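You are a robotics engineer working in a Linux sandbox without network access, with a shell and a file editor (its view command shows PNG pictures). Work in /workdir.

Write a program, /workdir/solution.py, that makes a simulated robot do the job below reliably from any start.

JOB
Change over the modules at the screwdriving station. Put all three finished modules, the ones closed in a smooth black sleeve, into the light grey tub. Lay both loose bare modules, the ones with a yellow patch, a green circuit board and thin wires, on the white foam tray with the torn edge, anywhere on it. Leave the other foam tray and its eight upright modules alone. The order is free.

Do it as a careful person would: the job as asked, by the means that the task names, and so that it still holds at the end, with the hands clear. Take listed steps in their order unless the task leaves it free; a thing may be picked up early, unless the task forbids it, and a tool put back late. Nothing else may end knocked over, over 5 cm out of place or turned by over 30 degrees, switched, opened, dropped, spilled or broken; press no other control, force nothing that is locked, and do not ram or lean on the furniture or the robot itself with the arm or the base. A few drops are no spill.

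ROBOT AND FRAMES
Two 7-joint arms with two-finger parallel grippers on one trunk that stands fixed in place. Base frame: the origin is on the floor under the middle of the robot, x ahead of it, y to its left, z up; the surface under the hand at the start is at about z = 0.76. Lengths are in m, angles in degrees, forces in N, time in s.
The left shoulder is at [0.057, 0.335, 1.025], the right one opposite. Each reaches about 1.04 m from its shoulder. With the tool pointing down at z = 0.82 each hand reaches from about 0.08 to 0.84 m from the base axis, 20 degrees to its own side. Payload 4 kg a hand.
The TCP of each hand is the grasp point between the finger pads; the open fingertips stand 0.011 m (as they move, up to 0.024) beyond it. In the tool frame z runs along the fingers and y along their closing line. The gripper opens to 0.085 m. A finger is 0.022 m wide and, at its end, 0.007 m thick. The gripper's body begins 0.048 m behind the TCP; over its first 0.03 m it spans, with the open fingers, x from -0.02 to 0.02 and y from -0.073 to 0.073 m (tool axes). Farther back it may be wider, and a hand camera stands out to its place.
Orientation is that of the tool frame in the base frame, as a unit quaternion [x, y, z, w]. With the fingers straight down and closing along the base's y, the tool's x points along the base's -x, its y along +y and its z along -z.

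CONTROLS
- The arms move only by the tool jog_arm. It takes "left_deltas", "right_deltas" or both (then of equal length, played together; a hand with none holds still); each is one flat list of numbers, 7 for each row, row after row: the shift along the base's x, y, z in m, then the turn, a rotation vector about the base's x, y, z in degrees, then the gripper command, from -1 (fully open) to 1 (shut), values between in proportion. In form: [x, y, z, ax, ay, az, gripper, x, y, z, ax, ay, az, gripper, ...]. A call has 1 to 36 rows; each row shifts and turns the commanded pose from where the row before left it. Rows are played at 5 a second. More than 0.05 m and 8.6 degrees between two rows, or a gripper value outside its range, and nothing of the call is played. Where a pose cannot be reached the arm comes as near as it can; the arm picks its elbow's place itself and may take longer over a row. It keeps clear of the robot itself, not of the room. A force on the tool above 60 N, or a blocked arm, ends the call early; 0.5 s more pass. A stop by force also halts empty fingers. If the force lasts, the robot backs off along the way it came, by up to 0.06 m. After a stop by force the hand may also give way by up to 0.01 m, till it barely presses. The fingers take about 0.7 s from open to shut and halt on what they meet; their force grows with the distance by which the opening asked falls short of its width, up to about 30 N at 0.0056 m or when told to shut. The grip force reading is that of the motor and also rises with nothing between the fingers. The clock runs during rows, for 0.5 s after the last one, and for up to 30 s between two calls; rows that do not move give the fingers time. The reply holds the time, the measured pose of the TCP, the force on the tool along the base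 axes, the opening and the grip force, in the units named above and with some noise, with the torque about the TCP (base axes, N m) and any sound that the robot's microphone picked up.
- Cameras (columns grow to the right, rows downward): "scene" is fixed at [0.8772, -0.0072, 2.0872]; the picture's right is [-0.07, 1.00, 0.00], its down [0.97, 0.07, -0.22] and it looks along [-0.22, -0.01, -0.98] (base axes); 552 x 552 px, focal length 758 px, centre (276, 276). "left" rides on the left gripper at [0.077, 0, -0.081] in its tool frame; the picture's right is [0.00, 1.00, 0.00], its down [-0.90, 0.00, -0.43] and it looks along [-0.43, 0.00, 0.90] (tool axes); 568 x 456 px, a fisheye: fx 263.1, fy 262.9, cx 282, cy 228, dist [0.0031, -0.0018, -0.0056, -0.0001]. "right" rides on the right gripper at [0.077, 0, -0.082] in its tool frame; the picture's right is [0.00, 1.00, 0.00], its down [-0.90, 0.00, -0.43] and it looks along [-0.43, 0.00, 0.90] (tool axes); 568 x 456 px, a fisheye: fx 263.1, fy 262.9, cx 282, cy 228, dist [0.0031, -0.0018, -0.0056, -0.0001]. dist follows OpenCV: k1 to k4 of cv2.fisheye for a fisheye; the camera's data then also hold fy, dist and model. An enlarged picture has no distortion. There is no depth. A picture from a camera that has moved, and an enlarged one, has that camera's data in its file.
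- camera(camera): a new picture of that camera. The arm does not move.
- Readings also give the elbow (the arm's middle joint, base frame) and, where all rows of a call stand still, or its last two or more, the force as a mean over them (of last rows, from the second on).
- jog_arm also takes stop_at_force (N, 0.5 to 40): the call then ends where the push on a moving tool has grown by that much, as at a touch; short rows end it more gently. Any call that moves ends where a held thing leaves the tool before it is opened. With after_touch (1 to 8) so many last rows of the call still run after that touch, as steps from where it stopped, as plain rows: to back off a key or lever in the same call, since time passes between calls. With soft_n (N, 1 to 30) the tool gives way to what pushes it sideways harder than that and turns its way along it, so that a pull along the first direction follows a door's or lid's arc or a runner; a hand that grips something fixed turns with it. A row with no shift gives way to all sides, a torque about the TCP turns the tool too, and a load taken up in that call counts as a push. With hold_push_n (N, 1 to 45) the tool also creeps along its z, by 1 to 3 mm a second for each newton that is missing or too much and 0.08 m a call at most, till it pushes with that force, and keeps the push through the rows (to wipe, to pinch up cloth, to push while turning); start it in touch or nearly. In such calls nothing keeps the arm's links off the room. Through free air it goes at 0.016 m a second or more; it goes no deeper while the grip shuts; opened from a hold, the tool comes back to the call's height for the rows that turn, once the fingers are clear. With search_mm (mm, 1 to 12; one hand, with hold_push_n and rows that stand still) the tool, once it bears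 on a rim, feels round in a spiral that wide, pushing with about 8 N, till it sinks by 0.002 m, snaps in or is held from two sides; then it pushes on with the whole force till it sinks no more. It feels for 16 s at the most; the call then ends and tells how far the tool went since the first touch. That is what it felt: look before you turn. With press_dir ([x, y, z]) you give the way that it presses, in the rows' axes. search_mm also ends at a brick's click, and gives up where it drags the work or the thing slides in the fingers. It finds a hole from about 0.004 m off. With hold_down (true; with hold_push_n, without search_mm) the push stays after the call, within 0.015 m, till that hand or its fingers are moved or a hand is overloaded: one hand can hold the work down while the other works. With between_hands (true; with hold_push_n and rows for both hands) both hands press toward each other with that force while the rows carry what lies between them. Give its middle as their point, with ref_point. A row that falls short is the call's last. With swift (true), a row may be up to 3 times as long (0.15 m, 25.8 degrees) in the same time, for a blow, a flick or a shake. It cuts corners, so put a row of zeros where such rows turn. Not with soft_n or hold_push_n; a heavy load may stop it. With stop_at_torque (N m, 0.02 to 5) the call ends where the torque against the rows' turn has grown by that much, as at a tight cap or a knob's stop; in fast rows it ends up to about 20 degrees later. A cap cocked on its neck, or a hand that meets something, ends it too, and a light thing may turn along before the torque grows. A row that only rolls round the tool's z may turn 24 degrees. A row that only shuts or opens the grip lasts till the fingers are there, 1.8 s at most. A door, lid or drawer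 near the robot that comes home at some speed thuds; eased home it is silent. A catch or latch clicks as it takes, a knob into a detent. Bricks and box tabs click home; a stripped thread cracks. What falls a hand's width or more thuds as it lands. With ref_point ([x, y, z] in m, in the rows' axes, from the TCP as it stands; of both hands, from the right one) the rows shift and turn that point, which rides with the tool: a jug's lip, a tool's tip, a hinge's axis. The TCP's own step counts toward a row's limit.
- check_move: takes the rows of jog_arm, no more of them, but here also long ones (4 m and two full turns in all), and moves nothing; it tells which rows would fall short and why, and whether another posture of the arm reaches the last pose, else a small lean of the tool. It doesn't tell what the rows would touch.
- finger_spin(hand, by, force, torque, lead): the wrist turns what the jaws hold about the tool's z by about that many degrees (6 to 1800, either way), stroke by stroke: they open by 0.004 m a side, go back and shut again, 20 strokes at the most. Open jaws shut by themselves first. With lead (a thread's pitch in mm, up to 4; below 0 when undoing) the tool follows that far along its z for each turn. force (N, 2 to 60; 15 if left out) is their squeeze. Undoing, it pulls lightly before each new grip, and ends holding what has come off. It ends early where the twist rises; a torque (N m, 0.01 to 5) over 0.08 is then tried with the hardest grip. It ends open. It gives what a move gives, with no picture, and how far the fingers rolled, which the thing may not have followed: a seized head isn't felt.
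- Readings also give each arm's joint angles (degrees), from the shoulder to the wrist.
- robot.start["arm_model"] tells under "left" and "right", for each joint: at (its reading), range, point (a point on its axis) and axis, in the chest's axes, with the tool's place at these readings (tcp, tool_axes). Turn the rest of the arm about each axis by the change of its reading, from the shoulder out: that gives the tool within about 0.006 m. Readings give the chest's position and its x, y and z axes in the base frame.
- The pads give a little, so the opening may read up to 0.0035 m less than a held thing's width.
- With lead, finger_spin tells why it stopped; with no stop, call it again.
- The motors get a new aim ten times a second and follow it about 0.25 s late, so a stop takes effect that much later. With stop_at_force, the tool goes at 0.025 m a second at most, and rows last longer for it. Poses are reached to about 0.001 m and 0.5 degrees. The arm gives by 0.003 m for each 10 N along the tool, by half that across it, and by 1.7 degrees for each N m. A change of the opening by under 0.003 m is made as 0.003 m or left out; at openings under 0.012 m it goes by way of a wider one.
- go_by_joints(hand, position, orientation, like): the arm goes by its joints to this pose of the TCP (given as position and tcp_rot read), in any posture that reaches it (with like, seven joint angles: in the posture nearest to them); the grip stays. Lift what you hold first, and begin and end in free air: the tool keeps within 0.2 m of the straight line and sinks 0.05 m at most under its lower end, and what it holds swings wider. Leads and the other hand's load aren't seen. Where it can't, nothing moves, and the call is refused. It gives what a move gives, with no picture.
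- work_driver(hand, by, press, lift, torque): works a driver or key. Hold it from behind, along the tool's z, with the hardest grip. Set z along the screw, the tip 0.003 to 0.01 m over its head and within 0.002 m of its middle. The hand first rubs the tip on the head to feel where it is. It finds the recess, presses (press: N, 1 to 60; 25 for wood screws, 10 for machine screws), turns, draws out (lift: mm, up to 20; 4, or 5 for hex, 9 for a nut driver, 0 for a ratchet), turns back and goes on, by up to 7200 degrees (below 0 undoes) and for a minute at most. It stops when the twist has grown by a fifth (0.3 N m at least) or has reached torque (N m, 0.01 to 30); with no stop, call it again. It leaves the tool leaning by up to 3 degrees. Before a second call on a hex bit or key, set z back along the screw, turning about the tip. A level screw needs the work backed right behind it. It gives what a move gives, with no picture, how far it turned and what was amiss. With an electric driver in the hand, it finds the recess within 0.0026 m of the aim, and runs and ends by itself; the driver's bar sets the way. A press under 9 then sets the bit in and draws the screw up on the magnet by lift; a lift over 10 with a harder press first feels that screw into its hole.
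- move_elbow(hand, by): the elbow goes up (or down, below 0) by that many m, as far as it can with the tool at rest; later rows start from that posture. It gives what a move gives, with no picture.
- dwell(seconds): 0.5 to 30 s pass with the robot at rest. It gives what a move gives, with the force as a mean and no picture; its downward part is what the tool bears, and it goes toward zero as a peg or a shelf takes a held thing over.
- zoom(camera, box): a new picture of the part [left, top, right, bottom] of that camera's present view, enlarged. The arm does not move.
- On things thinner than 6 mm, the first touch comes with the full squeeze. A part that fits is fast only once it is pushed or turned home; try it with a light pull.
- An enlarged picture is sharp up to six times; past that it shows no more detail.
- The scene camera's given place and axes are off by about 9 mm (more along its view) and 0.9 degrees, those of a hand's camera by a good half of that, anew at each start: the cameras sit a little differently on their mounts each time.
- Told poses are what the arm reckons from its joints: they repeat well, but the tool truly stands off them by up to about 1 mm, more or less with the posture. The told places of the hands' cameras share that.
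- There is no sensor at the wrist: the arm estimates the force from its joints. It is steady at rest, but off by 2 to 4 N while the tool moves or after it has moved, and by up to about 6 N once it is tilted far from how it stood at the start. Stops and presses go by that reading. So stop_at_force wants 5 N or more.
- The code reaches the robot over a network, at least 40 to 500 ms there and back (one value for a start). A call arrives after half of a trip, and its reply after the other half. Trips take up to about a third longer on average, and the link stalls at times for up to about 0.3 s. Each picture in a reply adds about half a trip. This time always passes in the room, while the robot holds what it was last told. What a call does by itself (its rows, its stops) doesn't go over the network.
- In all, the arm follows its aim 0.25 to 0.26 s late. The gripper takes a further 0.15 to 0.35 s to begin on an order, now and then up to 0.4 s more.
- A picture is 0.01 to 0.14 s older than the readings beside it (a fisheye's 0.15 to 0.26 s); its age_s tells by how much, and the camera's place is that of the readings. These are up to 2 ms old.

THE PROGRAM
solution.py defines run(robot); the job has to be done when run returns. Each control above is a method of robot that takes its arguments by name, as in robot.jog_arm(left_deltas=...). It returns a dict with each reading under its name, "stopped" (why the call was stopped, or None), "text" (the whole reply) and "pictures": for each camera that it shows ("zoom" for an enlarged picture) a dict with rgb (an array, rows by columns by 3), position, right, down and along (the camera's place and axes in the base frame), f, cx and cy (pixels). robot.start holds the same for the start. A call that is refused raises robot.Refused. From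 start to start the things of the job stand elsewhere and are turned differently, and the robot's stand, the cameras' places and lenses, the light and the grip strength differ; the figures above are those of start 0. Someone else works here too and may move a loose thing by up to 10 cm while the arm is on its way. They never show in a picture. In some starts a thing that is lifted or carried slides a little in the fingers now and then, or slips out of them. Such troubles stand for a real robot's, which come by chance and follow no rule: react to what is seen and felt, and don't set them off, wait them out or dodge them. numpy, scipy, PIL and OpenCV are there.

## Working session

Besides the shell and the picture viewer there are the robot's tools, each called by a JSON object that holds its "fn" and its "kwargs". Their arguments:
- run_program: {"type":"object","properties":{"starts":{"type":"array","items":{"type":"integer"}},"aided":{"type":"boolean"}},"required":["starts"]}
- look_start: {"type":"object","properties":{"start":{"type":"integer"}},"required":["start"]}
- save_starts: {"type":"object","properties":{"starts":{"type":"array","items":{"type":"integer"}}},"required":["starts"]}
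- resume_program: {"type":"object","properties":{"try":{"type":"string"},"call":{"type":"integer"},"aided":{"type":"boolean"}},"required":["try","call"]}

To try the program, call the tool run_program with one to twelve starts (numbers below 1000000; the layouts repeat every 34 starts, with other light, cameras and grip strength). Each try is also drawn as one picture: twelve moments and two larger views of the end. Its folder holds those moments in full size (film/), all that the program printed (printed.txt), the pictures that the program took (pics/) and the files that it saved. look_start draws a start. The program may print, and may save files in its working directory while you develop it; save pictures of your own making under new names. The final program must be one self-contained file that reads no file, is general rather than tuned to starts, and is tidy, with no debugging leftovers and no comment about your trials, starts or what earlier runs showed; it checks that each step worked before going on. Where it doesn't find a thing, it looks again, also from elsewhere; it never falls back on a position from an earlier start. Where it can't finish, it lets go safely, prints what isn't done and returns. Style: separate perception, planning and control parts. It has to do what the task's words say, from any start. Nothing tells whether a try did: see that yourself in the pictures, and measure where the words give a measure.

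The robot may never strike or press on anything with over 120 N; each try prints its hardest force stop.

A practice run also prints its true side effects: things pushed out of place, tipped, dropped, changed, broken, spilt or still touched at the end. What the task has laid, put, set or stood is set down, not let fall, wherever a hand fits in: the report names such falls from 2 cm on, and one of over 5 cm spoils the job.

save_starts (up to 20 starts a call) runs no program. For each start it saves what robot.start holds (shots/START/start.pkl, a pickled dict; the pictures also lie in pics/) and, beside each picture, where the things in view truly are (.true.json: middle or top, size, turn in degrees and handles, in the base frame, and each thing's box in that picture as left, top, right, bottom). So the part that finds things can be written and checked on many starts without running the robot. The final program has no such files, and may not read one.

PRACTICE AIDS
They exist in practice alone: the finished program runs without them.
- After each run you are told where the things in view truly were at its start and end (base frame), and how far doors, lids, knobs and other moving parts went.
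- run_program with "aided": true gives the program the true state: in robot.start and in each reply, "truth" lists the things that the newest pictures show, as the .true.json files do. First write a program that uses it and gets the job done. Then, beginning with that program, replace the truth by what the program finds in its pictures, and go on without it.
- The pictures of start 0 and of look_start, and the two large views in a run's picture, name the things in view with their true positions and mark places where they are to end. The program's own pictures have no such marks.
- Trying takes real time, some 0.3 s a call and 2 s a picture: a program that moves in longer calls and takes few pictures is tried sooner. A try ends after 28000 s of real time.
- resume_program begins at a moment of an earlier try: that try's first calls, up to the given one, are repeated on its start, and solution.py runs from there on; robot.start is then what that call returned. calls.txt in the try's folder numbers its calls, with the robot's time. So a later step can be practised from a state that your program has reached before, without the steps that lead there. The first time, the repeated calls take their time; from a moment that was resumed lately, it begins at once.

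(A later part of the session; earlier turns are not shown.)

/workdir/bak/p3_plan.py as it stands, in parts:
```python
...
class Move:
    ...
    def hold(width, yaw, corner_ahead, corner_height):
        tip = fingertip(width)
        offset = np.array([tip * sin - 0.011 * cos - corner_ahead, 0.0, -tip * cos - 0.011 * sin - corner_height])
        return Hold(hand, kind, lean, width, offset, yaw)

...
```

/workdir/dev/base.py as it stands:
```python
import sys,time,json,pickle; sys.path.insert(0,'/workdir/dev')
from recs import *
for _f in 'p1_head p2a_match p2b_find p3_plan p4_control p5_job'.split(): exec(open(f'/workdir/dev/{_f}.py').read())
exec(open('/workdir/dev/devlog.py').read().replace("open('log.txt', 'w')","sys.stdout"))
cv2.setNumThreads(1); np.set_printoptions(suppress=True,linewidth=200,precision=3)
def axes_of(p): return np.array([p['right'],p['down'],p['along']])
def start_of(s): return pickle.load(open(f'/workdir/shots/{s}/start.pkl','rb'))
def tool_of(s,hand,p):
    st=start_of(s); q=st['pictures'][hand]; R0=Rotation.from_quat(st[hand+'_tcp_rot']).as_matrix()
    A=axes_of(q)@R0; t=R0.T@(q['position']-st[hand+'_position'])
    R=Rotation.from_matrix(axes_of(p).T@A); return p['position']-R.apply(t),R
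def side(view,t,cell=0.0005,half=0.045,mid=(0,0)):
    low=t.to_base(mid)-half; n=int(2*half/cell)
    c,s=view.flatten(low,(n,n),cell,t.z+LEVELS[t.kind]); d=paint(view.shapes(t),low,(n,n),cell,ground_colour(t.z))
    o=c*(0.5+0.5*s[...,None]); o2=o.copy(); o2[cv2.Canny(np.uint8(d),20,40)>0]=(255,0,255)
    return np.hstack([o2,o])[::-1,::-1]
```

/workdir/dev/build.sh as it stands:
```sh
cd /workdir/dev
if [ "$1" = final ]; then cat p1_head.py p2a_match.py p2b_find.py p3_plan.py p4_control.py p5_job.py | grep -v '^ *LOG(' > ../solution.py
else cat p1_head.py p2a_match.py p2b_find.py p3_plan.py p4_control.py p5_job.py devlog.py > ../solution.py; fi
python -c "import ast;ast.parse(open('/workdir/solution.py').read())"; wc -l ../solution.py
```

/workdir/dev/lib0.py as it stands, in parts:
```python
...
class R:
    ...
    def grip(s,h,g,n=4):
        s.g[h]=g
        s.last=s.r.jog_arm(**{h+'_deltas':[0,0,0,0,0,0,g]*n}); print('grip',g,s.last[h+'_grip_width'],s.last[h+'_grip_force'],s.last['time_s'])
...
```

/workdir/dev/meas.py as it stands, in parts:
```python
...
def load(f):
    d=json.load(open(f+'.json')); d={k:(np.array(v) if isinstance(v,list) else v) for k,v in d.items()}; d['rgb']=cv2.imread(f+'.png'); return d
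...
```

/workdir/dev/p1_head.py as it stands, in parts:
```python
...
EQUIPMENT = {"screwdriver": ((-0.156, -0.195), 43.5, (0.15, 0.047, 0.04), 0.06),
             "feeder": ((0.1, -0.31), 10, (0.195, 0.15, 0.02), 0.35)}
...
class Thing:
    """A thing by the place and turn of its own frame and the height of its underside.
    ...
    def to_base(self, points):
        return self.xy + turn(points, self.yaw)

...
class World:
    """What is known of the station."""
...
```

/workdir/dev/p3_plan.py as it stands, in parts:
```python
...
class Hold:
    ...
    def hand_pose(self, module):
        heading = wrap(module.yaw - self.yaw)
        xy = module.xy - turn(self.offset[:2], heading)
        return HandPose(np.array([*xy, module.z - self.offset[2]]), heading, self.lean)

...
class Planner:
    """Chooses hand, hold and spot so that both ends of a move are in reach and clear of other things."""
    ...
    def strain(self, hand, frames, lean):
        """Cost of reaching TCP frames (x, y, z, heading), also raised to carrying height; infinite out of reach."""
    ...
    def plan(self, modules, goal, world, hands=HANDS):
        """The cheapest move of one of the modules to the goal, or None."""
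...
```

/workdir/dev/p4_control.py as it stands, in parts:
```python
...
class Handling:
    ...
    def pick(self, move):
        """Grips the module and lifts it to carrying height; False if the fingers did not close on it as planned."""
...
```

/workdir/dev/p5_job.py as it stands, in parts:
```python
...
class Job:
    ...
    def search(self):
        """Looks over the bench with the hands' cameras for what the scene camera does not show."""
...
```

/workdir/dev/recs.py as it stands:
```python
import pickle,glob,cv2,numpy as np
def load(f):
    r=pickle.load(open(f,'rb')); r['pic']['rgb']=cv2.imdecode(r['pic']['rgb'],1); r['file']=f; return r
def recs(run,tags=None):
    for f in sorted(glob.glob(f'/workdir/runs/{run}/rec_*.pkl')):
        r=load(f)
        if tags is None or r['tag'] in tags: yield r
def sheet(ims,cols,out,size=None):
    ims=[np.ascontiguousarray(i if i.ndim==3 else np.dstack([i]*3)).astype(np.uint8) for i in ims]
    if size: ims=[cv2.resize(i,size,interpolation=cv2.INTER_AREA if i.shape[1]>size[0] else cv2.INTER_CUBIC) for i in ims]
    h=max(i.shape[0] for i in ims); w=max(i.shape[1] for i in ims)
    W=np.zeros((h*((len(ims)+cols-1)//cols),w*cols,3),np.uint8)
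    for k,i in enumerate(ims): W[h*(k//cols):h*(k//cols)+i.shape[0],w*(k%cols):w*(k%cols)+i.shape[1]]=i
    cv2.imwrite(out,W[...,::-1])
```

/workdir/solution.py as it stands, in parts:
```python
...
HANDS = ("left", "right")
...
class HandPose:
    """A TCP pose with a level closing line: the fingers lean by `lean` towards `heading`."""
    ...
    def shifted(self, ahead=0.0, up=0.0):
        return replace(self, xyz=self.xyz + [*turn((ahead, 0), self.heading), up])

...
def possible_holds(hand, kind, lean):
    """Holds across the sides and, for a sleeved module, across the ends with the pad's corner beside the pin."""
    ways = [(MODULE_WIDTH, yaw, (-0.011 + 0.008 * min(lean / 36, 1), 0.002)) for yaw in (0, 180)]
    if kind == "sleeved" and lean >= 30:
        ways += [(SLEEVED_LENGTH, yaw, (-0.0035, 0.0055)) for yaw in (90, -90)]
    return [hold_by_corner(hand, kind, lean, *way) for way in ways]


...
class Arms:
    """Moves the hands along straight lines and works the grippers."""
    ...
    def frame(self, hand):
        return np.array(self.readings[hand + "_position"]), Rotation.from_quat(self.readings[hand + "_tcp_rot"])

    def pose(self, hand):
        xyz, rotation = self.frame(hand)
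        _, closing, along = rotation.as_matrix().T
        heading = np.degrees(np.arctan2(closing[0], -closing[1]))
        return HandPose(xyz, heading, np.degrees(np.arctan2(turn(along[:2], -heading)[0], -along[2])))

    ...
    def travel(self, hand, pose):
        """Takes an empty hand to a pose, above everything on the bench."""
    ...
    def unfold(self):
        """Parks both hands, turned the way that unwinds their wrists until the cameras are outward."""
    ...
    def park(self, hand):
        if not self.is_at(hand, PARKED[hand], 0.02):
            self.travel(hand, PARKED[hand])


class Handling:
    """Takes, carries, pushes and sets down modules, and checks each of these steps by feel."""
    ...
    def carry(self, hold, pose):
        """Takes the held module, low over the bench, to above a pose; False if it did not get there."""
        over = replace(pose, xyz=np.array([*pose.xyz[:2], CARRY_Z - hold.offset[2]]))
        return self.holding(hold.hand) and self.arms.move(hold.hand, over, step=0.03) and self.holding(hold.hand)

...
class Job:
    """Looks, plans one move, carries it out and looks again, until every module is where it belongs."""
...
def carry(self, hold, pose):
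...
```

```bash
cd /workdir && bash dev/build.sh && cat >> solution.py <<'E'

def run(robot):
    job=Job(robot); arms=job.arms; arms.unfold(); out=[]
    first=True
    for hand in HANDS:
        for xy in ((0.56,-0.1),(0.56,0.1),(0.7,0.0),(0.45,0.0),(0.6,0.25),(0.6,-0.25)):
            for lean in (24,45,-30):
                home=HandPose(np.array([*xy,0.93]),0,24)
                if lean==24: arms.travel(hand,home)
                sh=job.planner.shoulder[hand]; outward=np.degrees(np.arctan2(xy[1]-sh[1],xy[0]-sh[0]))
                for sgn in (1,-1):
                    poses=[HandPose(np.array([*xy,0.81]),outward+sgn*a,lean) for a in range(0,161,8)]
                    xyz,rot=arms.frame(hand); rows=[]
                    for p in poses:
                        rows+= [*(p.xyz-xyz),*(p.rotation*rot.inv()).as_rotvec(degrees=True),-1]; xyz,rot=p.xyz,p.rotation
                    r=robot.check_move(**{hand+'_deltas':[float(v) for v in rows]})
                    if first: print({k:v for k,v in r.items() if k!='pictures'}); first=False
                    out.append((hand,xy,lean,sgn,outward,r['text']))
        arms.park(hand)
    pickle.dump(out,open('check.pkl','wb'))
E
```

```text
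1391 ../solution.py
```

{"fn": "run_program", "kwargs": {"starts": [44], "aided": true}}

```text
start 44: the program ran to its end; ended at 71 s after 88 calls; force stops 0; side effects: none; picture: runs/020_start44/film.png
truly, at the start (base frame, m): finished module middle [0.85, -0.174, 0.783], turned -93.0 degrees; pass tub middle [0.834, 0.088, 0.777], turned -93.0 degrees; finished module middle [0.917, -0.134, 0.783], turned -93.0 degrees; sleeved module middle [0.712, -0.073, 0.769], turned -17.0 degrees; electronics module middle [0.567, 0.114, 0.769], turned -37.0 degrees; torn foam tray top [0.866, -0.141, 0.774], turned -97.0 degrees; electronics module middle [0.579, -0.038, 0.769], turned -50.0 degrees; screwdriver direction switch middle [0.608, -0.388, 0.8], slid to -0.004 (shut -0.004, open 0.004); screwdriver trigger middle [0.659, -0.355, 0.803], turned to -0.0 degrees (shut 0.0, open 3.0); auto-feed screwdriver middle [0.703, -0.306, 0.782], turned -143.0 degrees; tape strip middle [0.774, 0.018, 0.76], turned -94.0 degrees; clear screw tube middle [0.72, -0.353, 0.823]
truly, at the end (base frame, m): finished module middle [0.85, -0.174, 0.783], turned -93.0 degrees; pass tub middle [0.834, 0.088, 0.777], turned -93.0 degrees; finished module middle [0.917, -0.134, 0.783], turned -93.0 degrees; sleeved module middle [0.712, -0.073, 0.769], turned -17.0 degrees; electronics module middle [0.567, 0.114, 0.769], turned -37.0 degrees; torn foam tray top [0.866, -0.141, 0.774], turned -97.0 degrees; electronics module middle [0.579, -0.038, 0.769], turned -50.0 degrees; screwdriver direction switch middle [0.608, -0.388, 0.8], slid to -0.004 (shut -0.004, open 0.004); screwdriver trigger middle [0.659, -0.355, 0.803], turned to -0.0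 degrees (shut 0.0, open 3.0); auto-feed screwdriver middle [0.703, -0.306, 0.782], turned -143.0 degrees; clear screw tube middle [0.72, -0.353, 0.823]; screwdriver hose bundle middle [0.73, -0.47, 0.767]
truly, parts that move: screwdriver direction switch slides from -4 (shut) to 4 (open) mm: -4 at the start, -4 to -4 on the way, -4 at the end; screwdriver trigger turns from 0 (shut) to 3 (open) degrees: -0 at the start, -0 to -0 on the way, -0 at the end; separator door turns from 0 (shut) to 110 (open) degrees: 0 at the start, 0 to 0 on the way, 0 at the end; counter reset button slides from 0 (shut) to 2 (open) mm: -0 at the start, -0 to -0 on the way, -0 at the end
bout the base axes)', 'truth': [{'name': 'finished module', 'centre': [0.85, -0.174, 0.783], 'size': [0.047, 0.035, 0.018], 'yaw': -93.0, 'tilt': 0, 'foot_top_z': [0.774, 0.791]}, {'name': 'pass tub', 'centre': [0.834, 0.088, 0.777], 'size': [0.125, 0.092, 0.034], 'yaw': -93.0, 'tilt': 0, 'foot_top_z': [0.76, 0.795]}, {'name': 'finished module', 'centre': [0.917, -0.134, 0.783], 'size': [0.047, 0.035, 0.018], 'yaw': -93.0, 'tilt': 0, 'foot_top_z': [0.774, 0.791]}, {'name': 'sleeved module', 'centre': [0.712, -0.073, 0.769], 'size': [0.047, 0.035, 0.018], 'yaw': -17.0, 'tilt': 0, 'foot_top_z': [0.76, 0.777]}, {'name': 'electronics module', 'centre': [0.567, 0.114, 0.769], 'size': [0.062, 0.035, 0.018], 'yaw': -37.0, 'tilt': 0, 'foot_top_z': [0.76, 0.777]}, {'name': 'torn foam tray', 'top': [0.866, -0.141, 0.774], 'size': [0.1, 0.11], 'yaw': -97.0}, {'name': 'electronics module', 'centre': [0.579, -0.038, 0.769], 'size': [0.065, 0.035, 0.018], 'yaw': -50.0, 'tilt': 0, 'foot_top_z': [0.76, 0.777]}, {'name': 'tape strip', 'centre': [0.774, 0.018, 0.76], 'size': [0.047, 0.012, 0.0], 'yaw': -94.0, 'tilt': 0,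 'foot_top_z': [0.76, 0.76]}, {'name': 'auto-feed screwdriver', 'centre': [0.703, -0.306, 0.782], 'size': [0.33, 0.088, 0.044], 'yaw': -143.0, 'tilt': 1, 'foot_top_z': [0.758, 0.806], 'handles': [[0.657, -0.356, 0.78]]}, {'name': 'screwdriver trigger', 'centre': [0.659, -0.355, 0.803], 'handles': [[0.676, -0.342, 0.804]], 'moves': 'turns', 'axis': [-0.6, 0.8, 0.0], 'pivot': [0.634, -0.373, 0.8], 'now': -0.0, 'shut_open': [0.0, 3.0]}, {'name': 'clear screw tube', 'centre': [0.72, -0.353, 0.823], 'corners': [[0.811, -0.289, 0.809], [0.812, -0.277, 0.802], [0.614, -0.416, 0.783], [0.614, -0.416, 0.783]], 'top_z': 0.85}, {'name': 'screwdriver direction switch', 'centre': [0.608, -0.388, 0.8], 'handles': [[0.608, -0.388, 0.802]], 'moves': 'slides', 'axis': [0.6, -0.8, 0.0], 'now': -0.004, 'shut_open': [-0.004, 0.004]}, {'name': 'torn foam tray', 'centre': [0.86, -0.142, 0.767], 'size': [0.134, 0.144, 0.014], 'yaw': -97.0, 'tilt': 0, 'foot_top_z': [0.76, 0.774]}, {'name': 'separator door', 'centre': [0.837, -0.341, 0.974], 'handles': [[0.791, -0.328, 0.985]], 'moves': 'turns', 'axis': [0.0, 0.0, -1.0], 'pivot': [0.899, -0.335, 0.925], 'now': 0.0, 'shut_open': [0.0, 110.0]}, {'name': 'screwdriver hose bundle', 'centre': [0.73, -0.47, 0.767], 'corners': [[1.095, -0.44, 0.784], [1.029, -0.263, 0.766], [0.442, -0.566, 0.766], [0.526, -0.723, 0.766]], 'top_z': 0.784}]}
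```

```bash
cd /workdir && head -c 1200 runs/020_start44/printed.txt; echo; python - <<'E'
import pickle,re
o=pickle.load(open('/workdir/runs/020_start44/check.pkl','rb'))
seen=set()
for h,xy,l,s,ow,t in o[:6]:
    print(h,xy,l,s,round(ow),t[:500].replace('\n',' / '))
E
```

```text
{'stopped': None, 'text': 'left hand would fall short: row 17, 18, 19, 20, 21 (row 17: joint 4 at its end (1 is at the shoulder); short by 0.001 m and 6.0 degrees; no clear posture reaches the last pose from here; it does with the tool turned by [-9.0, -27.0, -9.0] degrees about the base axes)', 'left hand would fall short': 'row 17, 18, 19, 20, 21 (row 17: joint 4 at its end (1 is at the shoulder); short by 0.001 m and 6.0 degrees; no clear posture reaches the last pose from here; it does with the tool turned by [-9.0, -27.0, -9.0] degrees about the base axes)', 'truth': [{'name': 'finished module', 'centre': [0.85, -0.174, 0.783], 'size': [0.047, 0.035, 0.018], 'yaw': -93.0, 'tilt': 0, 'foot_top_z': [0.774, 0.791]}, {'name': 'pass tub', 'centre': [0.834, 0.088, 0.777], 'size': [0.125, 0.092, 0.034], 'yaw': -93.0, 'tilt': 0, 'foot_top_z': [0.76, 0.795]}, {'name': 'finished module', 'centre': [0.917, -0.134, 0.783], 'size': [0.047, 0.035, 0.018], 'yaw': -93.0, 'tilt': 0, 'foot_top_z': [0.774, 0.791]}, {'name': 'sleeved module', 'centre': [0.712, -0.073, 0.769], 'size': [0.047, 0.035, 0.018], 'yaw': -17.0, 'tilt': 0, 'foot_top_z': [0.76, 0.777]}, {'name': 'electronics module', 'cent
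left (0.56, -0.1) 24 1 -41 left hand would fall short: row 17, 18, 19, 20, 21 (row 17: joint 4 at its end (1 is at the shoulder); short by 0.001 m and 6.0 degrees; no clear posture reaches the last pose from here; it does with the tool turned by [-9.0, -27.0, -9.0] degrees about the base axes)
left (0.56, -0.1) 24 -1 -41 left hand would fall short: row 17, 18, 19, 20, 21 (row 17: joint 4 at its end (1 is at the shoulder); short by 0.001 m and 6.0 degrees; no clear posture reaches the last pose from here; it does with the tool turned by [-11.0, -28.0, 0.0] degrees about the base axes)
left (0.56, -0.1) 45 1 -41 left hand would fall short: row 15, 16, 17, 18, 19, 20, 21 (row 15: joint 4 at its end (1 is at the shoulder); short by 0.003 m and 9.0 degrees; no clear posture reaches the last pose from here)
left (0.56, -0.1) 45 -1 -41 left hand would fall short: row 15, 16, 17, 18, 19, 20, 21 (row 15: joint 4 at its end (1 is at the shoulder); short by 0.002 m and 10.0 degrees; no clear posture reaches the last pose from here)
left (0.56, -0.1) -30 1 -41 left hand would fall short: row 1, 2, 3, 4, 5, 6, 7, 8, 9, 10 (row 1: joint 4 at its end (1 is at the shoulder); short by 0.041 m and 23.0 degrees; another posture of the arm reaches the last pose)
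left (0.56, -0.1) -30 -1 -41 left hand would fall short: row 1, 2, 3, 4, 5, 6, 7, 8, 9, 10, 11 (row 1: joint 4 at its end (1 is at the shoulder); short by 0.041 m and 23.0 degrees; another posture of the arm reaches the last pose)
```

```bash
cd /workdir && cat > /tmp/t.py <<'E'
exec(open('/workdir/dev/base.py').read())
import re
o=pickle.load(open('/workdir/runs/020_start44/check.pkl','rb'))
P=Planner(start_of(10))
for h,xy,l,s,ow,t in o:
    m=re.search(r'short: row ([\d, ]+) \(row \d+: ([^;]*)',t)
    bad=set(map(int,m[1].split(','))) if m else set()
    mine=np.isfinite(P.strain(h,[(*xy,0.81-0.06,ow+s*a) for a in range(0,161,8)],l))
    print(h[0],xy,f'{l:3d} {s:2d}',''.join(('.' if mine[k] else 'o') if k+1 not in bad else ('!' if mine[k] else 'x') for k in range(21)),(m[2][:28] if m else t[:0]))
print(start_of(10)['arm_model']['left']['range'],start_of(10)['arm_model']['right']['range'])
E
python /tmp/t.py
```

```text
l (0.56, -0.1)  24  1 ..............ooxxxxx joint 4 at its end (1 is at 
l (0.56, -0.1)  24 -1 ..............ooxxxxx joint 4 at its end (1 is at 
l (0.56, -0.1)  45  1 .............oxxxxxxx joint 4 at its end (1 is at 
l (0.56, -0.1)  45 -1 .............oxxxxxxx joint 4 at its end (1 is at 
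l (0.56, -0.1) -30  1 xxxxxxxxxx......ooooo joint 4 at its end (1 is at 
l (0.56, -0.1) -30 -1 xxxxxxxxxx!.....ooooo joint 4 at its end (1 is at 
l (0.56, 0.1)  24  1 .............oooooooo 
l (0.56, 0.1)  24 -1 .............oooooooo 
l (0.56, 0.1)  45  1 ............ooooooxxx joint 6 at its end (1 is at 
l (0.56, 0.1)  45 -1 ............ooooooxxx joint 6 at its end (1 is at 
l (0.56, 0.1) -30  1 .................oooo 
l (0.56, 0.1) -30 -1 .................oooo 
l (0.7, 0.0)  24  1 ...........oxxxxxxxxx joint 4 at its end (1 is at 
l (0.7, 0.0)  24 -1 ...........oxxxxxxxxx joint 4 at its end (1 is at 
l (0.7, 0.0)  45  1 ...........oxxxxxxxxx joint 4 at its end (1 is at 
l (0.7, 0.0)  45 -1 ...........oxxxxxxxxx joint 4 at its end (1 is at 
l (0.7, 0.0) -30  1 xxxxxxxxxxxx!!..ooooo joint 4 at its end (1 is at 
l (0.7, 0.0) -30 -1 xxxxxxxxxxxx!!..ooooo joint 4 at its end (1 is at 
l (0.45, 0.0)  24  1 .............oooooooo 
l (0.45, 0.0)  24 -1 .............oooooooo 
l (0.45, 0.0)  45  1 ooo.........ooooooooo 
l (0.45, 0.0)  45 -1 ooo.........oooooooox joint 5, 6 at its end (1 is 
l (0.45, 0.0) -30  1 .................oooo 
l (0.45, 0.0) -30 -1 .................oooo 
l (0.6, 0.25)  24  1 .............oooooooo 
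l (0.6, 0.25)  24 -1 .............oooooooo 
l (0.6, 0.25)  45  1 ............ooooooxxx joint 6 at its end (1 is at 
l (0.6, 0.25)  45 -1 ............ooooooxxx joint 5, 6 at its end (1 is 
l (0.6, 0.25) -30  1 .................oooo 
l (0.6, 0.25) -30 -1 .................oooo 
l (0.6, -0.25)  24  1 .......oxxxxxxxxxxxxx joint 4 at its end (1 is at 
l (0.6, -0.25)  24 -1 .......oxxxxxxxxxxxxx joint 4 at its end (1 is at 
l (0.6, -0.25)  45  1 ........oxxxxxxxxxxxx joint 4 at its end (1 is at 
l (0.6, -0.25)  45 -1 ........oxxxxxxxxxxxx joint 4 at its end (1 is at 
l (0.6, -0.25) -30  1 xxxxxxxxxxxxxxxxxoooo joint 4 at its end (1 is at 
l (0.6, -0.25) -30 -1 xxxxxxxxxxxxxxxxxoooo joint 4 at its end (1 is at 
r (0.56, -0.1)  24  1 .............oooooooo 
r (0.56, -0.1)  24 -1 .............oooooooo 
r (0.56, -0.1)  45  1 ............ooooooxxx joint 6 at its end (1 is at 
r (0.56, -0.1)  45 -1 ............ooooooxxx joint 6 at its end (1 is at 
r (0.56, -0.1) -30  1 .................oooo 
r (0.56, -0.1) -30 -1 .................oooo 
r (0.56, 0.1)  24  1 ..............ooxxxxx joint 4 at its end (1 is at 
r (0.56, 0.1)  24 -1 ..............ooxxxxx joint 4 at its end (1 is at 
r (0.56, 0.1)  45  1 .............oxxxxxxx joint 4 at its end (1 is at 
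r (0.56, 0.1)  45 -1 .............oxxxxxxx joint 4 at its end (1 is at 
r (0.56, 0.1) -30  1 xxxxxxxxxx!.....ooooo joint 4 at its end (1 is at 
r (0.56, 0.1) -30 -1 xxxxxxxxxx......ooooo joint 4 at its end (1 is at 
r (0.7, 0.0)  24  1 ...........oxxxxxxxxx joint 4 at its end (1 is at 
r (0.7, 0.0)  24 -1 ...........oxxxxxxxxx joint 4 at its end (1 is at 
r (0.7, 0.0)  45  1 ...........oxxxxxxxxx joint 4 at its end (1 is at 
r (0.7, 0.0)  45 -1 ...........oxxxxxxxxx joint 4 at its end (1 is at 
r (0.7, 0.0) -30  1 xxxxxxxxxxxx!!..ooooo joint 4 at its end (1 is at 
r (0.7, 0.0) -30 -1 xxxxxxxxxxxx!!..ooooo joint 4 at its end (1 is at 
r (0.45, 0.0)  24  1 .............oooooooo 
r (0.45, 0.0)  24 -1 .............oooooooo 
r (0.45, 0.0)  45  1 ooo.........oooooooox joint 6 at its end (1 is at 
r (0.45, 0.0)  45 -1 ooo.........oooooooox joint 6 at its end (1 is at 
r (0.45, 0.0) -30  1 .................oooo 
r (0.45, 0.0) -30 -1 .................oooo 
r (0.6, 0.25)  24  1 .......oxxxxxxxxxxxxx joint 4 at its end (1 is at 
r (0.6, 0.25)  24 -1 .......oxxxxxxxxxxxxx joint 4 at its end (1 is at 
r (0.6, 0.25)  45  1 ........oxxxxxxxxxxxx joint 4 at its end (1 is at 
r (0.6, 0.25)  45 -1 ........oxxxxxxxxxxxx joint 4 at its end (1 is at 
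r (0.6, 0.25) -30  1 xxxxxxxxxxxxxxxxxoooo joint 4 at its end (1 is at 
r (0.6, 0.25) -30 -1 xxxxxxxxxxxxxxxxxoooo joint 4 at its end (1 is at 
r (0.6, -0.25)  24  1 .............oooooooo 
r (0.6, -0.25)  24 -1 .............oooooooo 
r (0.6, -0.25)  45  1 ............ooooooxxx joint 6 at its end (1 is at 
r (0.6, -0.25)  45 -1 ............ooooooxxx joint 6 at its end (1 is at 
r (0.6, -0.25) -30  1 .................oooo 
r (0.6, -0.25) -30 -1 .................oooo 
[[-175.0, 175.0], [-126.0, 126.0], [-175.0, 175.0], [2.0, 145.0], [-175.0, 175.0], [-117.0, 117.0], [-175.0, 175.0]] [[-175.0, 175.0], [-126.0, 126.0], [-175.0, 175.0], [2.0, 145.0], [-175.0, 175.0], [-117.0, 117.0], [-175.0, 175.0]]
```

{"fn": "save_starts", "kwargs": {"starts": [44]}}

```text
shots/44: start.pkl, pics/000_scene.true.json, pics/000_right.true.json, pics/000_left.true.json
```

```bash
cd /workdir && cat > /tmp/t.py <<'E'
exec(open('/workdir/dev/base.py').read())
st=start_of(44); P=Planner(st); print(P.shoulder,P.stretch,P.wrist_to_tcp); Q=Planner(start_of(10)); print(Q.shoulder,Q.stretch)
w=World(Thing('tub',np.array([0.832,0.0911]),86.5),Thing('tray',np.array([0.865,-0.1467]),-6.2),[])
w.equipment=[Thing(k,w.tray.to_base(m),w.tray.yaw+y) for k,(m,y,_,_) in EQUIPMENT.items()]
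m=Thing('bare',np.array([0.5568,0.169]),-32.3,face_down=True); w.modules=[m,Thing('bare',np.array([0.8469,-0.1094]),-7.2,0.774)]
mv=P.plan([m],'turning',w,['left']); p=mv.hold.hand_pose(mv.spot)
print(mv.hold.hand,mv.hold.lean,mv.hold.yaw,'pick h',round(mv.pick.heading),'spot',mv.spot,'h',round(p.heading),round(mv.cost,1),p.xyz)
E
python /tmp/t.py; awk '$2>389 && $2<460' runs/019_start44/calls.txt | tr '\n' ';' | cut -c1-1500; grep -n -A12 'turning 3.8' runs/019_start44/log.txt | cut -c1-200
```

```text
{'left': array([0.06 , 0.335, 1.025]), 'right': array([ 0.058, -0.335,  1.025])} 0.7352377583778046 0.30950014539576554
{'left': array([0.058, 0.335, 1.025]), 'right': array([ 0.059, -0.335,  1.025])} 0.7352663467425045
left 24 0 pick h -32 spot bare(0.5874,-0.0471,60.0,z0.760,L0.00) h 60 3.8 [ 0.585 -0.051  0.787]
137 389.4 s jog_arm;138 389.5 s zoom;139 391.6 s zoom;140 394.2 s zoom;141 396.5 s zoom;142 401.4 s zoom;143 416.9 s jog_arm;144 417.0 s camera;145 422.8 s jog_arm;146 423.8 s jog_arm;147 424.8 s jog_arm;148 427.4 s jog_arm;149 429.1 s jog_arm;150 430.9 s jog_arm;151 432.5 s jog_arm;152 433.7 s jog_arm;153 435.2 s jog_arm;154 435.3 s camera;155 438.5 s jog_arm;156 439.5 s jog_arm;157 440.6 s jog_arm;158 444.8 s jog_arm;159 446.2 s jog_arm;160 448.2 s jog_arm;161 453.3 s jog_arm;162 453.4 s zoom;163 455.5 s zoom;164 458.2 s zoom;
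121:move bare(0.5568,0.1690,-32.3,z0.760,L0.35)^ left lean 24 heading -32 turning 3.8 t 323.2
122-  [44] left TRUTH [sleeved(0.8161,0.0718,-91.0,z0.764,L0.00), tub(0.8340,0.0910,-94.0,z0.760,L0.00), sleeved(0.8543,0.0698,-94.0,z0.764,L0.00), sleeved(0.8372,0.1274,-6.0,z0.764,L0.00), bare(0.561
123-found [bare(0.5599,0.1705,-32.9,z0.760,L0.29), bare(0.5599,0.1706,-33.3,z0.760,L0.41)^]
124-grip 0.0352 0.0354
125-  [45] left TRUTH [sleeved(0.8161,0.0718,-91.0,z0.764,L0.00), tub(0.8340,0.0910,-94.0,z0.760,L0.00), sleeved(0.8543,0.0698,-94.0,z0.764,L0.00), sleeved(0.8372,0.1274,-6.0,z0.764,L0.00), bare(0.567
126-held bare(0.5666,0.0129,-29.1,z0.805,L0.47)
127-found []
128-spot bench bare(0.6192,-0.0166,-30.0,z0.760,L0.00) 0.0009 slid 0.0008
129-   stopped: stopped in row 18 (left hand): the force on the tool changed by as much as was asked; the commanded pose now lies on the row's line, as far along as the tool got t 380.7
130-touch 0.0005 True
131-  [46] scene TRUTH [sleeved(0.8161,0.0718,-91.0,z0.764,L0.00), tub(0.8340,0.0910,-94.0,z0.760,L0.00), sleeved(0.8543,0.0698,-94.0,z0.764,L0.00), sleeved(0.8372,0.1274,-6.0,z0.764,L0.00), bare(0.62
132-  [47] scene TRUTH [sleeved(0.8161,0.0718,-91.0,z0.764,L0.00), tub(0.8340,0.0910,-94.0,z0.760,L0.00), sleeved(0.8543,0.0698,-94.0,z0.764,L0.00), sleeved(0.8372,0.1274,-6.0,z0.764,L0.00), bare(0.62
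133-found [bare(0.6171,-0.0196,-27.6,z0.760,L0.26), bare(0.6170,-0.0196,-27.6,z0.760,L0.27), bare(0.6169,-0.0197,-29.4,z0.760,L0.34)^]
```

```bash
cd /workdir && bash dev/build.sh && cat >> solution.py <<'E'

def run(robot):
    arms=Arms(robot); arms.grip['left']=1.0; h=Handling(arms)
    hold=possible_holds('left','bare',24)[0]
    spot=Thing('bare',np.array([0.5874,-0.0471]),60.0)
    print(arms.pose('left'))
    print(h.carry(hold,hold.hand_pose(spot).shifted(ahead=-0.06)), arms.pose('left'))
    print(arms.readings['text'][:700])
    print(list(robot.start))
    try: print(os.listdir('/workdir')[:5])
    except Exception as e: print(e)
E
sed -i '/os.listdir/d;/except Exception as e: print(e)/d' solution.py; tail -9 solution.py
```

```text
1391 ../solution.py

def run(robot):
    arms=Arms(robot); arms.grip['left']=1.0; h=Handling(arms)
    hold=possible_holds('left','bare',24)[0]
    spot=Thing('bare',np.array([0.5874,-0.0471]),60.0)
    print(arms.pose('left'))
    print(h.carry(hold,hold.hand_pose(spot).shifted(ahead=-0.06)), arms.pose('left'))
    print(arms.readings['text'][:700])
    print(list(robot.start))
```

{"fn": "resume_program", "kwargs": {"try": "019_start44", "call": 150}}

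```text
start 44: the program crashed; ended at 431 s after 0 calls; force stops 0; side effects: module tipped; module is still touched; picture: runs/022_start44/film.png
truly, at the start (base frame, m): finished module middle [0.85, -0.174, 0.783], turned -93.0 degrees; pass tub middle [0.834, 0.088, 0.777], turned -93.0 degrees; finished module middle [0.917, -0.134, 0.783], turned -93.0 degrees; sleeved module middle [0.712, -0.073, 0.769], turned -17.0 degrees; electronics module middle [0.567, 0.114, 0.769], turned -37.0 degrees; torn foam tray top [0.866, -0.141, 0.774], turned -97.0 degrees; electronics module middle [0.579, -0.038, 0.769], turned -50.0 degrees; screwdriver direction switch middle [0.608, -0.388, 0.8], slid to -0.004 (shut -0.004, open 0.004); screwdriver trigger middle [0.659, -0.355, 0.803], turned to -0.0 degrees (shut 0.0, open 3.0); auto-feed screwdriver middle [0.703, -0.306, 0.782], turned -143.0 degrees; tape strip middle [0.774, 0.018, 0.76], turned -94.0 degrees; clear screw tube middle [0.72, -0.353, 0.823]
truly, at the end (base frame, m): finished module middle [0.816, 0.068, 0.773], turned -91.0 degrees; pass tub middle [0.834, 0.091, 0.777], turned -94.0 degrees; finished module middle [0.854, 0.066, 0.773], turned -94.0 degrees; sleeved module middle [0.841, 0.127, 0.773], turned -6.0 degrees; electronics module middle [0.638, -0.026, 0.814], turned -30.0 degrees; torn foam tray top [0.866, -0.141, 0.774], turned -97.0 degrees; electronics module middle [0.867, -0.11, 0.781], turned -7.0 degrees; tape strip middle [0.774, 0.018, 0.76], turned -94.0 degrees; torn foam tray middle [0.86, -0.142, 0.767], turned -97.0 degrees; screwdriver direction switch middle [0.608, -0.388, 0.8], slid to -0.004 (shut -0.004, open 0.004); auto-feed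 screwdriver middle [0.703, -0.306, 0.782], turned -143.0 degrees; screwdriver trigger middle [0.659, -0.355, 0.803], turned to -0.0 degrees (shut 0.0, open 3.0); clear screw tube middle [0.72, -0.353, 0.823]; separator door middle [0.837, -0.341, 0.974], turned to 0.0 degrees (shut 0.0, open 110.0); screwdriver hose bundle middle [0.73, -0.47, 0.767]
truly, parts that move: screwdriver direction switch slides from -4 (shut) to 4 (open) mm: -4 at the start, -4 to -4 on the way, -4 at the end; screwdriver trigger turns from 0 (shut) to 3 (open) degrees: -0 at the start, -0 to -0 on the way, -0 at the end; separator door turns from 0 (shut) to 110 (open) degrees: 0 at the start, 0 to 0 on the way, 0 at the end
HandPose(xyz=array([ 0.6148, -0.0136,  0.8333]), heading=np.float64(-30.671596484859997), lean=np.float64(23.891606362799134))
Traceback (most recent call last):
  File "solution.py", line 1398, in run
    print(h.carry(hold,hold.hand_pose(spot).shifted(ahead=-0.06)), arms.pose('left'))
          ~~~~~~~^^^^^^^^^^^^^^^^^^^^^^^^^^^^^^^^^^^^^^^^^^^^^^^^
  File "solution.py", line 1380, in carry
    if _rng is None: _rng = np.random.default_rng(int(abs(self.arms.robot.start['left_position'][0]) * 1e5) + int(self.arms.robot.start['pictures']['scene']['rgb'].sum()) % 1000)
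                                                                                                                  ~~~~~~~~~~~~~~~~~~~~~~~~~~~~~~~~~^^^^^^^^^
KeyError: 'scene'
```

```bash
cd /workdir && sed -i 's/print(h.carry(hold,/print(_carry(h,hold,/' solution.py && tail -5 solution.py
```

```text
    spot=Thing('bare',np.array([0.5874,-0.0471]),60.0)
    print(arms.pose('left'))
    print(_carry(h,hold,hold.hand_pose(spot).shifted(ahead=-0.06)), arms.pose('left'))
    print(arms.readings['text'][:700])
    print(list(robot.start))
```

{"fn": "resume_program", "kwargs": {"try": "019_start44", "call": 150}}

```text
start 44: the program ran to its end; ended at 432 s after 1 calls; force stops 0; side effects: module tipped; module is still touched; picture: runs/023_start44/film.png
truly, at the start (base frame, m): finished module middle [0.85, -0.174, 0.783], turned -93.0 degrees; pass tub middle [0.834, 0.088, 0.777], turned -93.0 degrees; finished module middle [0.917, -0.134, 0.783], turned -93.0 degrees; sleeved module middle [0.712, -0.073, 0.769], turned -17.0 degrees; electronics module middle [0.567, 0.114, 0.769], turned -37.0 degrees; torn foam tray top [0.866, -0.141, 0.774], turned -97.0 degrees; electronics module middle [0.579, -0.038, 0.769], turned -50.0 degrees; screwdriver direction switch middle [0.608, -0.388, 0.8], slid to -0.004 (shut -0.004, open 0.004); screwdriver trigger middle [0.659, -0.355, 0.803], turned to -0.0 degrees (shut 0.0, open 3.0); auto-feed screwdriver middle [0.703, -0.306, 0.782], turned -143.0 degrees; tape strip middle [0.774, 0.018, 0.76], turned -94.0 degrees; clear screw tube middle [0.72, -0.353, 0.823]
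truly, at the end (base frame, m): finished module middle [0.816, 0.068, 0.773], turned -91.0 degrees; pass tub middle [0.834, 0.091, 0.777], turned -94.0 degrees; finished module middle [0.854, 0.066, 0.773], turned -94.0 degrees; sleeved module middle [0.841, 0.127, 0.773], turned -6.0 degrees; electronics module middle [0.635, -0.029, 0.814], turned -25.0 degrees; torn foam tray top [0.866, -0.141, 0.774], turned -97.0 degrees; electronics module middle [0.867, -0.11, 0.781], turned -7.0 degrees; tape strip middle [0.774, 0.018, 0.76], turned -94.0 degrees; torn foam tray middle [0.86, -0.142, 0.767], turned -97.0 degrees; screwdriver direction switch middle [0.608, -0.388, 0.8], slid to -0.004 (shut -0.004, open 0.004); auto-feed screwdriver middle [0.703, -0.306, 0.782], turned -143.0 degrees; screwdriver trigger middle [0.659, -0.355, 0.803], turned to -0.0 degrees (shut 0.0, open 3.0); clear screw tube middle [0.72, -0.353, 0.823]; screwdriver hose bundle middle [0.73, -0.47, 0.767]
truly, parts that move: screwdriver direction switch slides from -4 (shut) to 4 (open) mm: -4 at the start, -4 to -4 on the way, -4 at the end; screwdriver trigger turns from 0 (shut) to 3 (open) degrees: -0 at the start, -0 to -0 on the way, -0 at the end
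HandPose(xyz=array([ 0.6148, -0.0136,  0.8333]), heading=np.float64(-30.671596484859997), lean=np.float64(23.891606362799134))
False HandPose(xyz=array([ 0.611 , -0.0185,  0.8327]), heading=np.float64(-25.876319757003184), lean=np.float64(24.165232098152472))
time_s: 432.3
left_position: [0.611, -0.0185, 0.8327]
left_tcp_rot: [0.953, -0.218, 0.203, 0.051]
left_contact_force: [-1.2, -1.4, 1.1]
left_wrist_torque: [0.47, -0.06, 0.27]
left_grip_width: 0.0352
left_grip_force: 37.4
left_joint angles: [175.3, -76.7, 93.5, 89.6, 97.6, 74.1, -61.9]
left_elbow: [0.468, 0.3511, 1.127]
left hand out of reach, approached as far as the arm can: row 4 (row 4: joint 1 at its end (1 is at the shoulder); short by 0.006 m and 4.0 degrees)
right_position: [0.36, -0.4195, 1.0003]
right_tcp_rot: [0.992, 0.085, 0.088, -0.01]
right_contact_force: [-1.7, 0.1, -2.4]
right_wrist_torque: [-0.07, -0.5, 0.05]
right_grip_width: 0.0
right_grip_force: 29.0
right_joint angles: [-
['stopped', 'text', 'time_s', 'left_position', 'left_tcp_rot', 'left_contact_force', 'left_wrist_torque', 'left_grip_width', 'left_grip_force', 'left_joint angles', 'left_elbow', 'right_position', 'right_tcp_rot', 'right_contact_force', 'right_wrist_torque', 'right_grip_width', 'right_grip_force', 'right_joint angles', 'right_elbow', "left joints allow a turn about the tool's z of", 'chest position', 'chest axes', 'pictures', 'arm_model']
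```

```bash
cd /workdir && cat > dev/joints.py <<'E'
import sys,glob,pickle,numpy as np
np.set_printoptions(suppress=True,linewidth=200,precision=0)
V='-v' in sys.argv
for d in [a for a in sys.argv[1:] if a[0]!='-']:
    J={'left':[],'right':[]}
    for f in sorted(glob.glob(d+'/rec_*.pkl')):
        r=pickle.load(open(f,'rb'))['rep']
        for h in J:
            q=r[h+'_joint angles']+[100*v for v in r[h+'_elbow']]+[100*v for v in r[h+'_position']]
            if not J[h] or np.abs(np.subtract(q,J[h][-1])).max()>1: J[h].append(q)
    o=d[5:]
    for h in J:
        q=np.array(J[h])
        if not len(q): continue
        if V: print(h); print(q)
        o+=f" | {h[0]} j2 {''.join('+' if v>0 else '-' for v in q[:,1])} max {np.abs(q[:,[0,2,4,5,6]]).max(0)} ez {q[:,9].min():.0f}"
    print(o)
E
python dev/joints.py -v runs/019_start44; python dev/joints.py runs/019_start4[5-9] runs/019_start5* runs/018_*
```

```text
left
[[ 32.  36. -12.  81.  37.  46. -62.  27.  20. 137.  62.   0.  96.]
 [-29.  -2.  -6. 119.  -7.  55.  36.   4.  33. 144.  36.  42. 100.]
 [ 30.  57. -12.  61.  26.  42. -35.  37.  16. 126.  69.  -7.  83.]
 [ 15.  56. -10.  63.  24.  41. -32.  40.  25. 126.  77.  12.  83.]
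 [-42.  -2. -19. 118.  -8.  55.  38.   4.  32. 144.  36.  42. 100.]
 [  4.  46. -32. 118.  -5. -21.  35.  36.  32. 132.  55.  -1.  83.]
 [ 61.  73.  57.  59. -49.  28. -11.  26.  -2. 115.  77. -10.  83.]
 [ 58. -13.  69. 120.  10.  55.  17.   2.  41. 144.  36.  42. 100.]
 [168. -35. 150. 117.  42.  12. -17.  30.  36. 137.  54.  18.  83.]
 [170. -80.  87. 103. 101.  79. -64.  47.  39. 111.  56.   2.  83.]
 [105. -65.  50. 120.  54. 100. -49.  16.  69. 121.  36.  42. 100.]
 [174. -75.  95.  92.  96.  72. -59.  46.  36. 114.  60.  -1.  83.]
 [170. -75.  92. 102.  97.  74. -65.  46.  39. 114.  56.   2.  83.]
 [105. -65.  50. 120.  54. 100. -49.  16.  69. 121.  36.  42. 100.]
 [174. -75.  95.  92.  96.  72. -59.  46.  36. 114.  60.  -1.  83.]
 [169. -75.  93. 102.  97.  73. -65.  46.  39. 114.  56.   2.  83.]
 [104. -64.  51. 120.  54.  99. -48.  16.  69. 121.  36.  42. 100.]
 [174. -74.  96.  92.  94.  70. -60.  46.  36. 115.  60.  -1.  83.]
 [170. -75.  92. 102.  97.  74. -65.  46.  39. 114.  56.   2.  83.]
 [104. -64.  51. 120.  54. 100. -48.  16.  69. 121.  36.  42. 100.]]
right
[[-44.  -1. -21. 118.  -7.  56.  36.   5. -33. 144.  36. -42. 100.]
 [ 31.  36. -14.  82.  39.  46. -64.  27. -21. 137.  62.  -0.  96.]
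 [-32.  -2.  -9. 119.  -7.  55.  36.   4. -33. 145.  36. -42. 100.]
 [ 24.  64.  13.  56.  15.  19. -36.  41. -18. 121.  89. -13.  83.]
 [ 50.  66.  28.  56.  15.  29. -60.  31.  -4. 120.  78.   8.  84.]
 [ -9.  -2.  13. 119.  -6.  55.  35.   4. -33. 145.  36. -42. 100.]
 [ 20.  58.  13.  63.  -3.  29. -16.  39. -21. 125.  83. -17.  84.]
 [ 47.  62.  24.  54.  -1.  40. -39.  32.  -6. 122.  75.   7.  84.]
 [  3.  -3.  24. 119.  -4.  55.  33.   4. -34. 145.  36. -42. 100.]
 [ 61.  60.  19.  53.   5.  68. -89.  24.  -1. 124.  53.  13.  83.]
 [-22.  -2.   1. 119.  -7.  55.  36.   4. -33. 144.  36. -42. 100.]
 [ 47.  51.  15.  73.  10.  51. -77.  29.  -9. 129.  61.  -2.  83.]
 [ 16.  56.   0.  60.  12.  44. -30.  40. -24. 126.  78. -16.  83.]
 [-26.  -2.  -4. 119.  -7.  54.  35.   4. -33. 144.  36. -42. 100.]
 [ 14.  63.  -2.  44.  10.  54. -24.  43. -25. 121.  82. -17.  83.]
 [ 16.  56.   0.  60.  11.  45. -30.  40. -24. 126.  77. -16.  83.]
 [-26.  -2.  -4. 118.  -7.  55.  36.   5. -33. 145.  36. -42. 100.]
 [ 14.  63.  -2.  45.  11.  53. -26.  43. -24. 122.  82. -17.  83.]
 [ 16.  56.  -0.  60.  12.  45. -30.  40. -24. 126.  77. -16.  83.]
 [-26.  -2.  -4. 119.  -7.  55.  36.   4. -33. 145.  36. -42. 100.]
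 [-14.  -2.   8. 119.  -6.  55.  35.   4. -33. 145.  36. -42. 100.]
 [  1.  -3.  22. 119.  -5.  55.  33.   4. -34. 145.  36. -42. 100.]
 [ -4.  -3.  17. 119.  -5.  55.  34.   4. -33. 144.  36. -42. 100.]
 [ -1.  -3.  20. 119.  -5.  55.  34.   4. -34. 144.  36. -42. 100.]]
019_start44 | l j2 +-++-++------------- max [174. 150. 101. 100.  65.] ez 111 | r j2 -+-++-++-+-++-++-++----- max [61. 28. 39. 68. 89.] ez 120
019_start45 | l j2 +-++- max [42. 37. 25. 55. 67.] ez 124 | r j2 -+-++-++-++-++- max [63. 69. 84. 75. 95.] ez 114
019_start46 | l j2 +- max [38.  4. 30. 55. 58.] ez 137 | r j2 -+-++-++-++-++++++ max [ 80. 117.  64.  61.  70.] ez 121
019_start47 | l j2 +-++-+++ max [ 91. 124.  52.  58.  65.] ez 113 | r j2 -+-++-++-+-++- max [58. 29. 37. 55. 62.] ez 124
019_start48 | l j2 +-+-++- max [60. 26. 36. 55. 87.] ez 128 | r j2 -+-++-++-++-++- max [60. 41. 45. 62. 83.] ez 121
019_start49 | l j2 +-++- max [32. 29. 38. 55. 63.] ez 129 | r j2 -+-++-++-++-++- max [66. 36. 43. 56. 66.] ez 121
019_start50 | l j2 +-++- max [35. 22. 33. 55. 60.] ez 127 | r j2 -+-++-++-++-++- max [52. 29. 41. 55. 65.] ez 122
019_start51 | l j2 +-++- max [44. 14. 35. 55. 61.] ez 123 | r j2 -+-++-++-++-++- max [75. 58. 39. 55. 95.] ez 122
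018_start36 | l j2 +-+--+-++-++- max [56. 33. 46. 55. 73.] ez 118 | r j2 -+-++-++-+-++- max [62. 39. 46. 56. 68.] ez 124
018_start41 | l j2 +-++-++-+ max [37. 36. 39. 55. 64.] ez 125 | r j2 -+-++-+-++-++-+- max [59. 47. 40. 55. 90.] ez 122
018_start42 | l j2 +-+-+-++- max [47. 51. 47. 55. 69.] ez 130 | r j2 -+-+-++-++-++-++-+---+--++++++++ max [102. 100.  63.  68.  97.] ez 121
018_start43 | l j2 +-+-++- max [32. 33. 38. 55. 64.] ez 124 | r j2 -+-+-++-++-++- max [57. 37. 42. 56. 66.] ez 121
```

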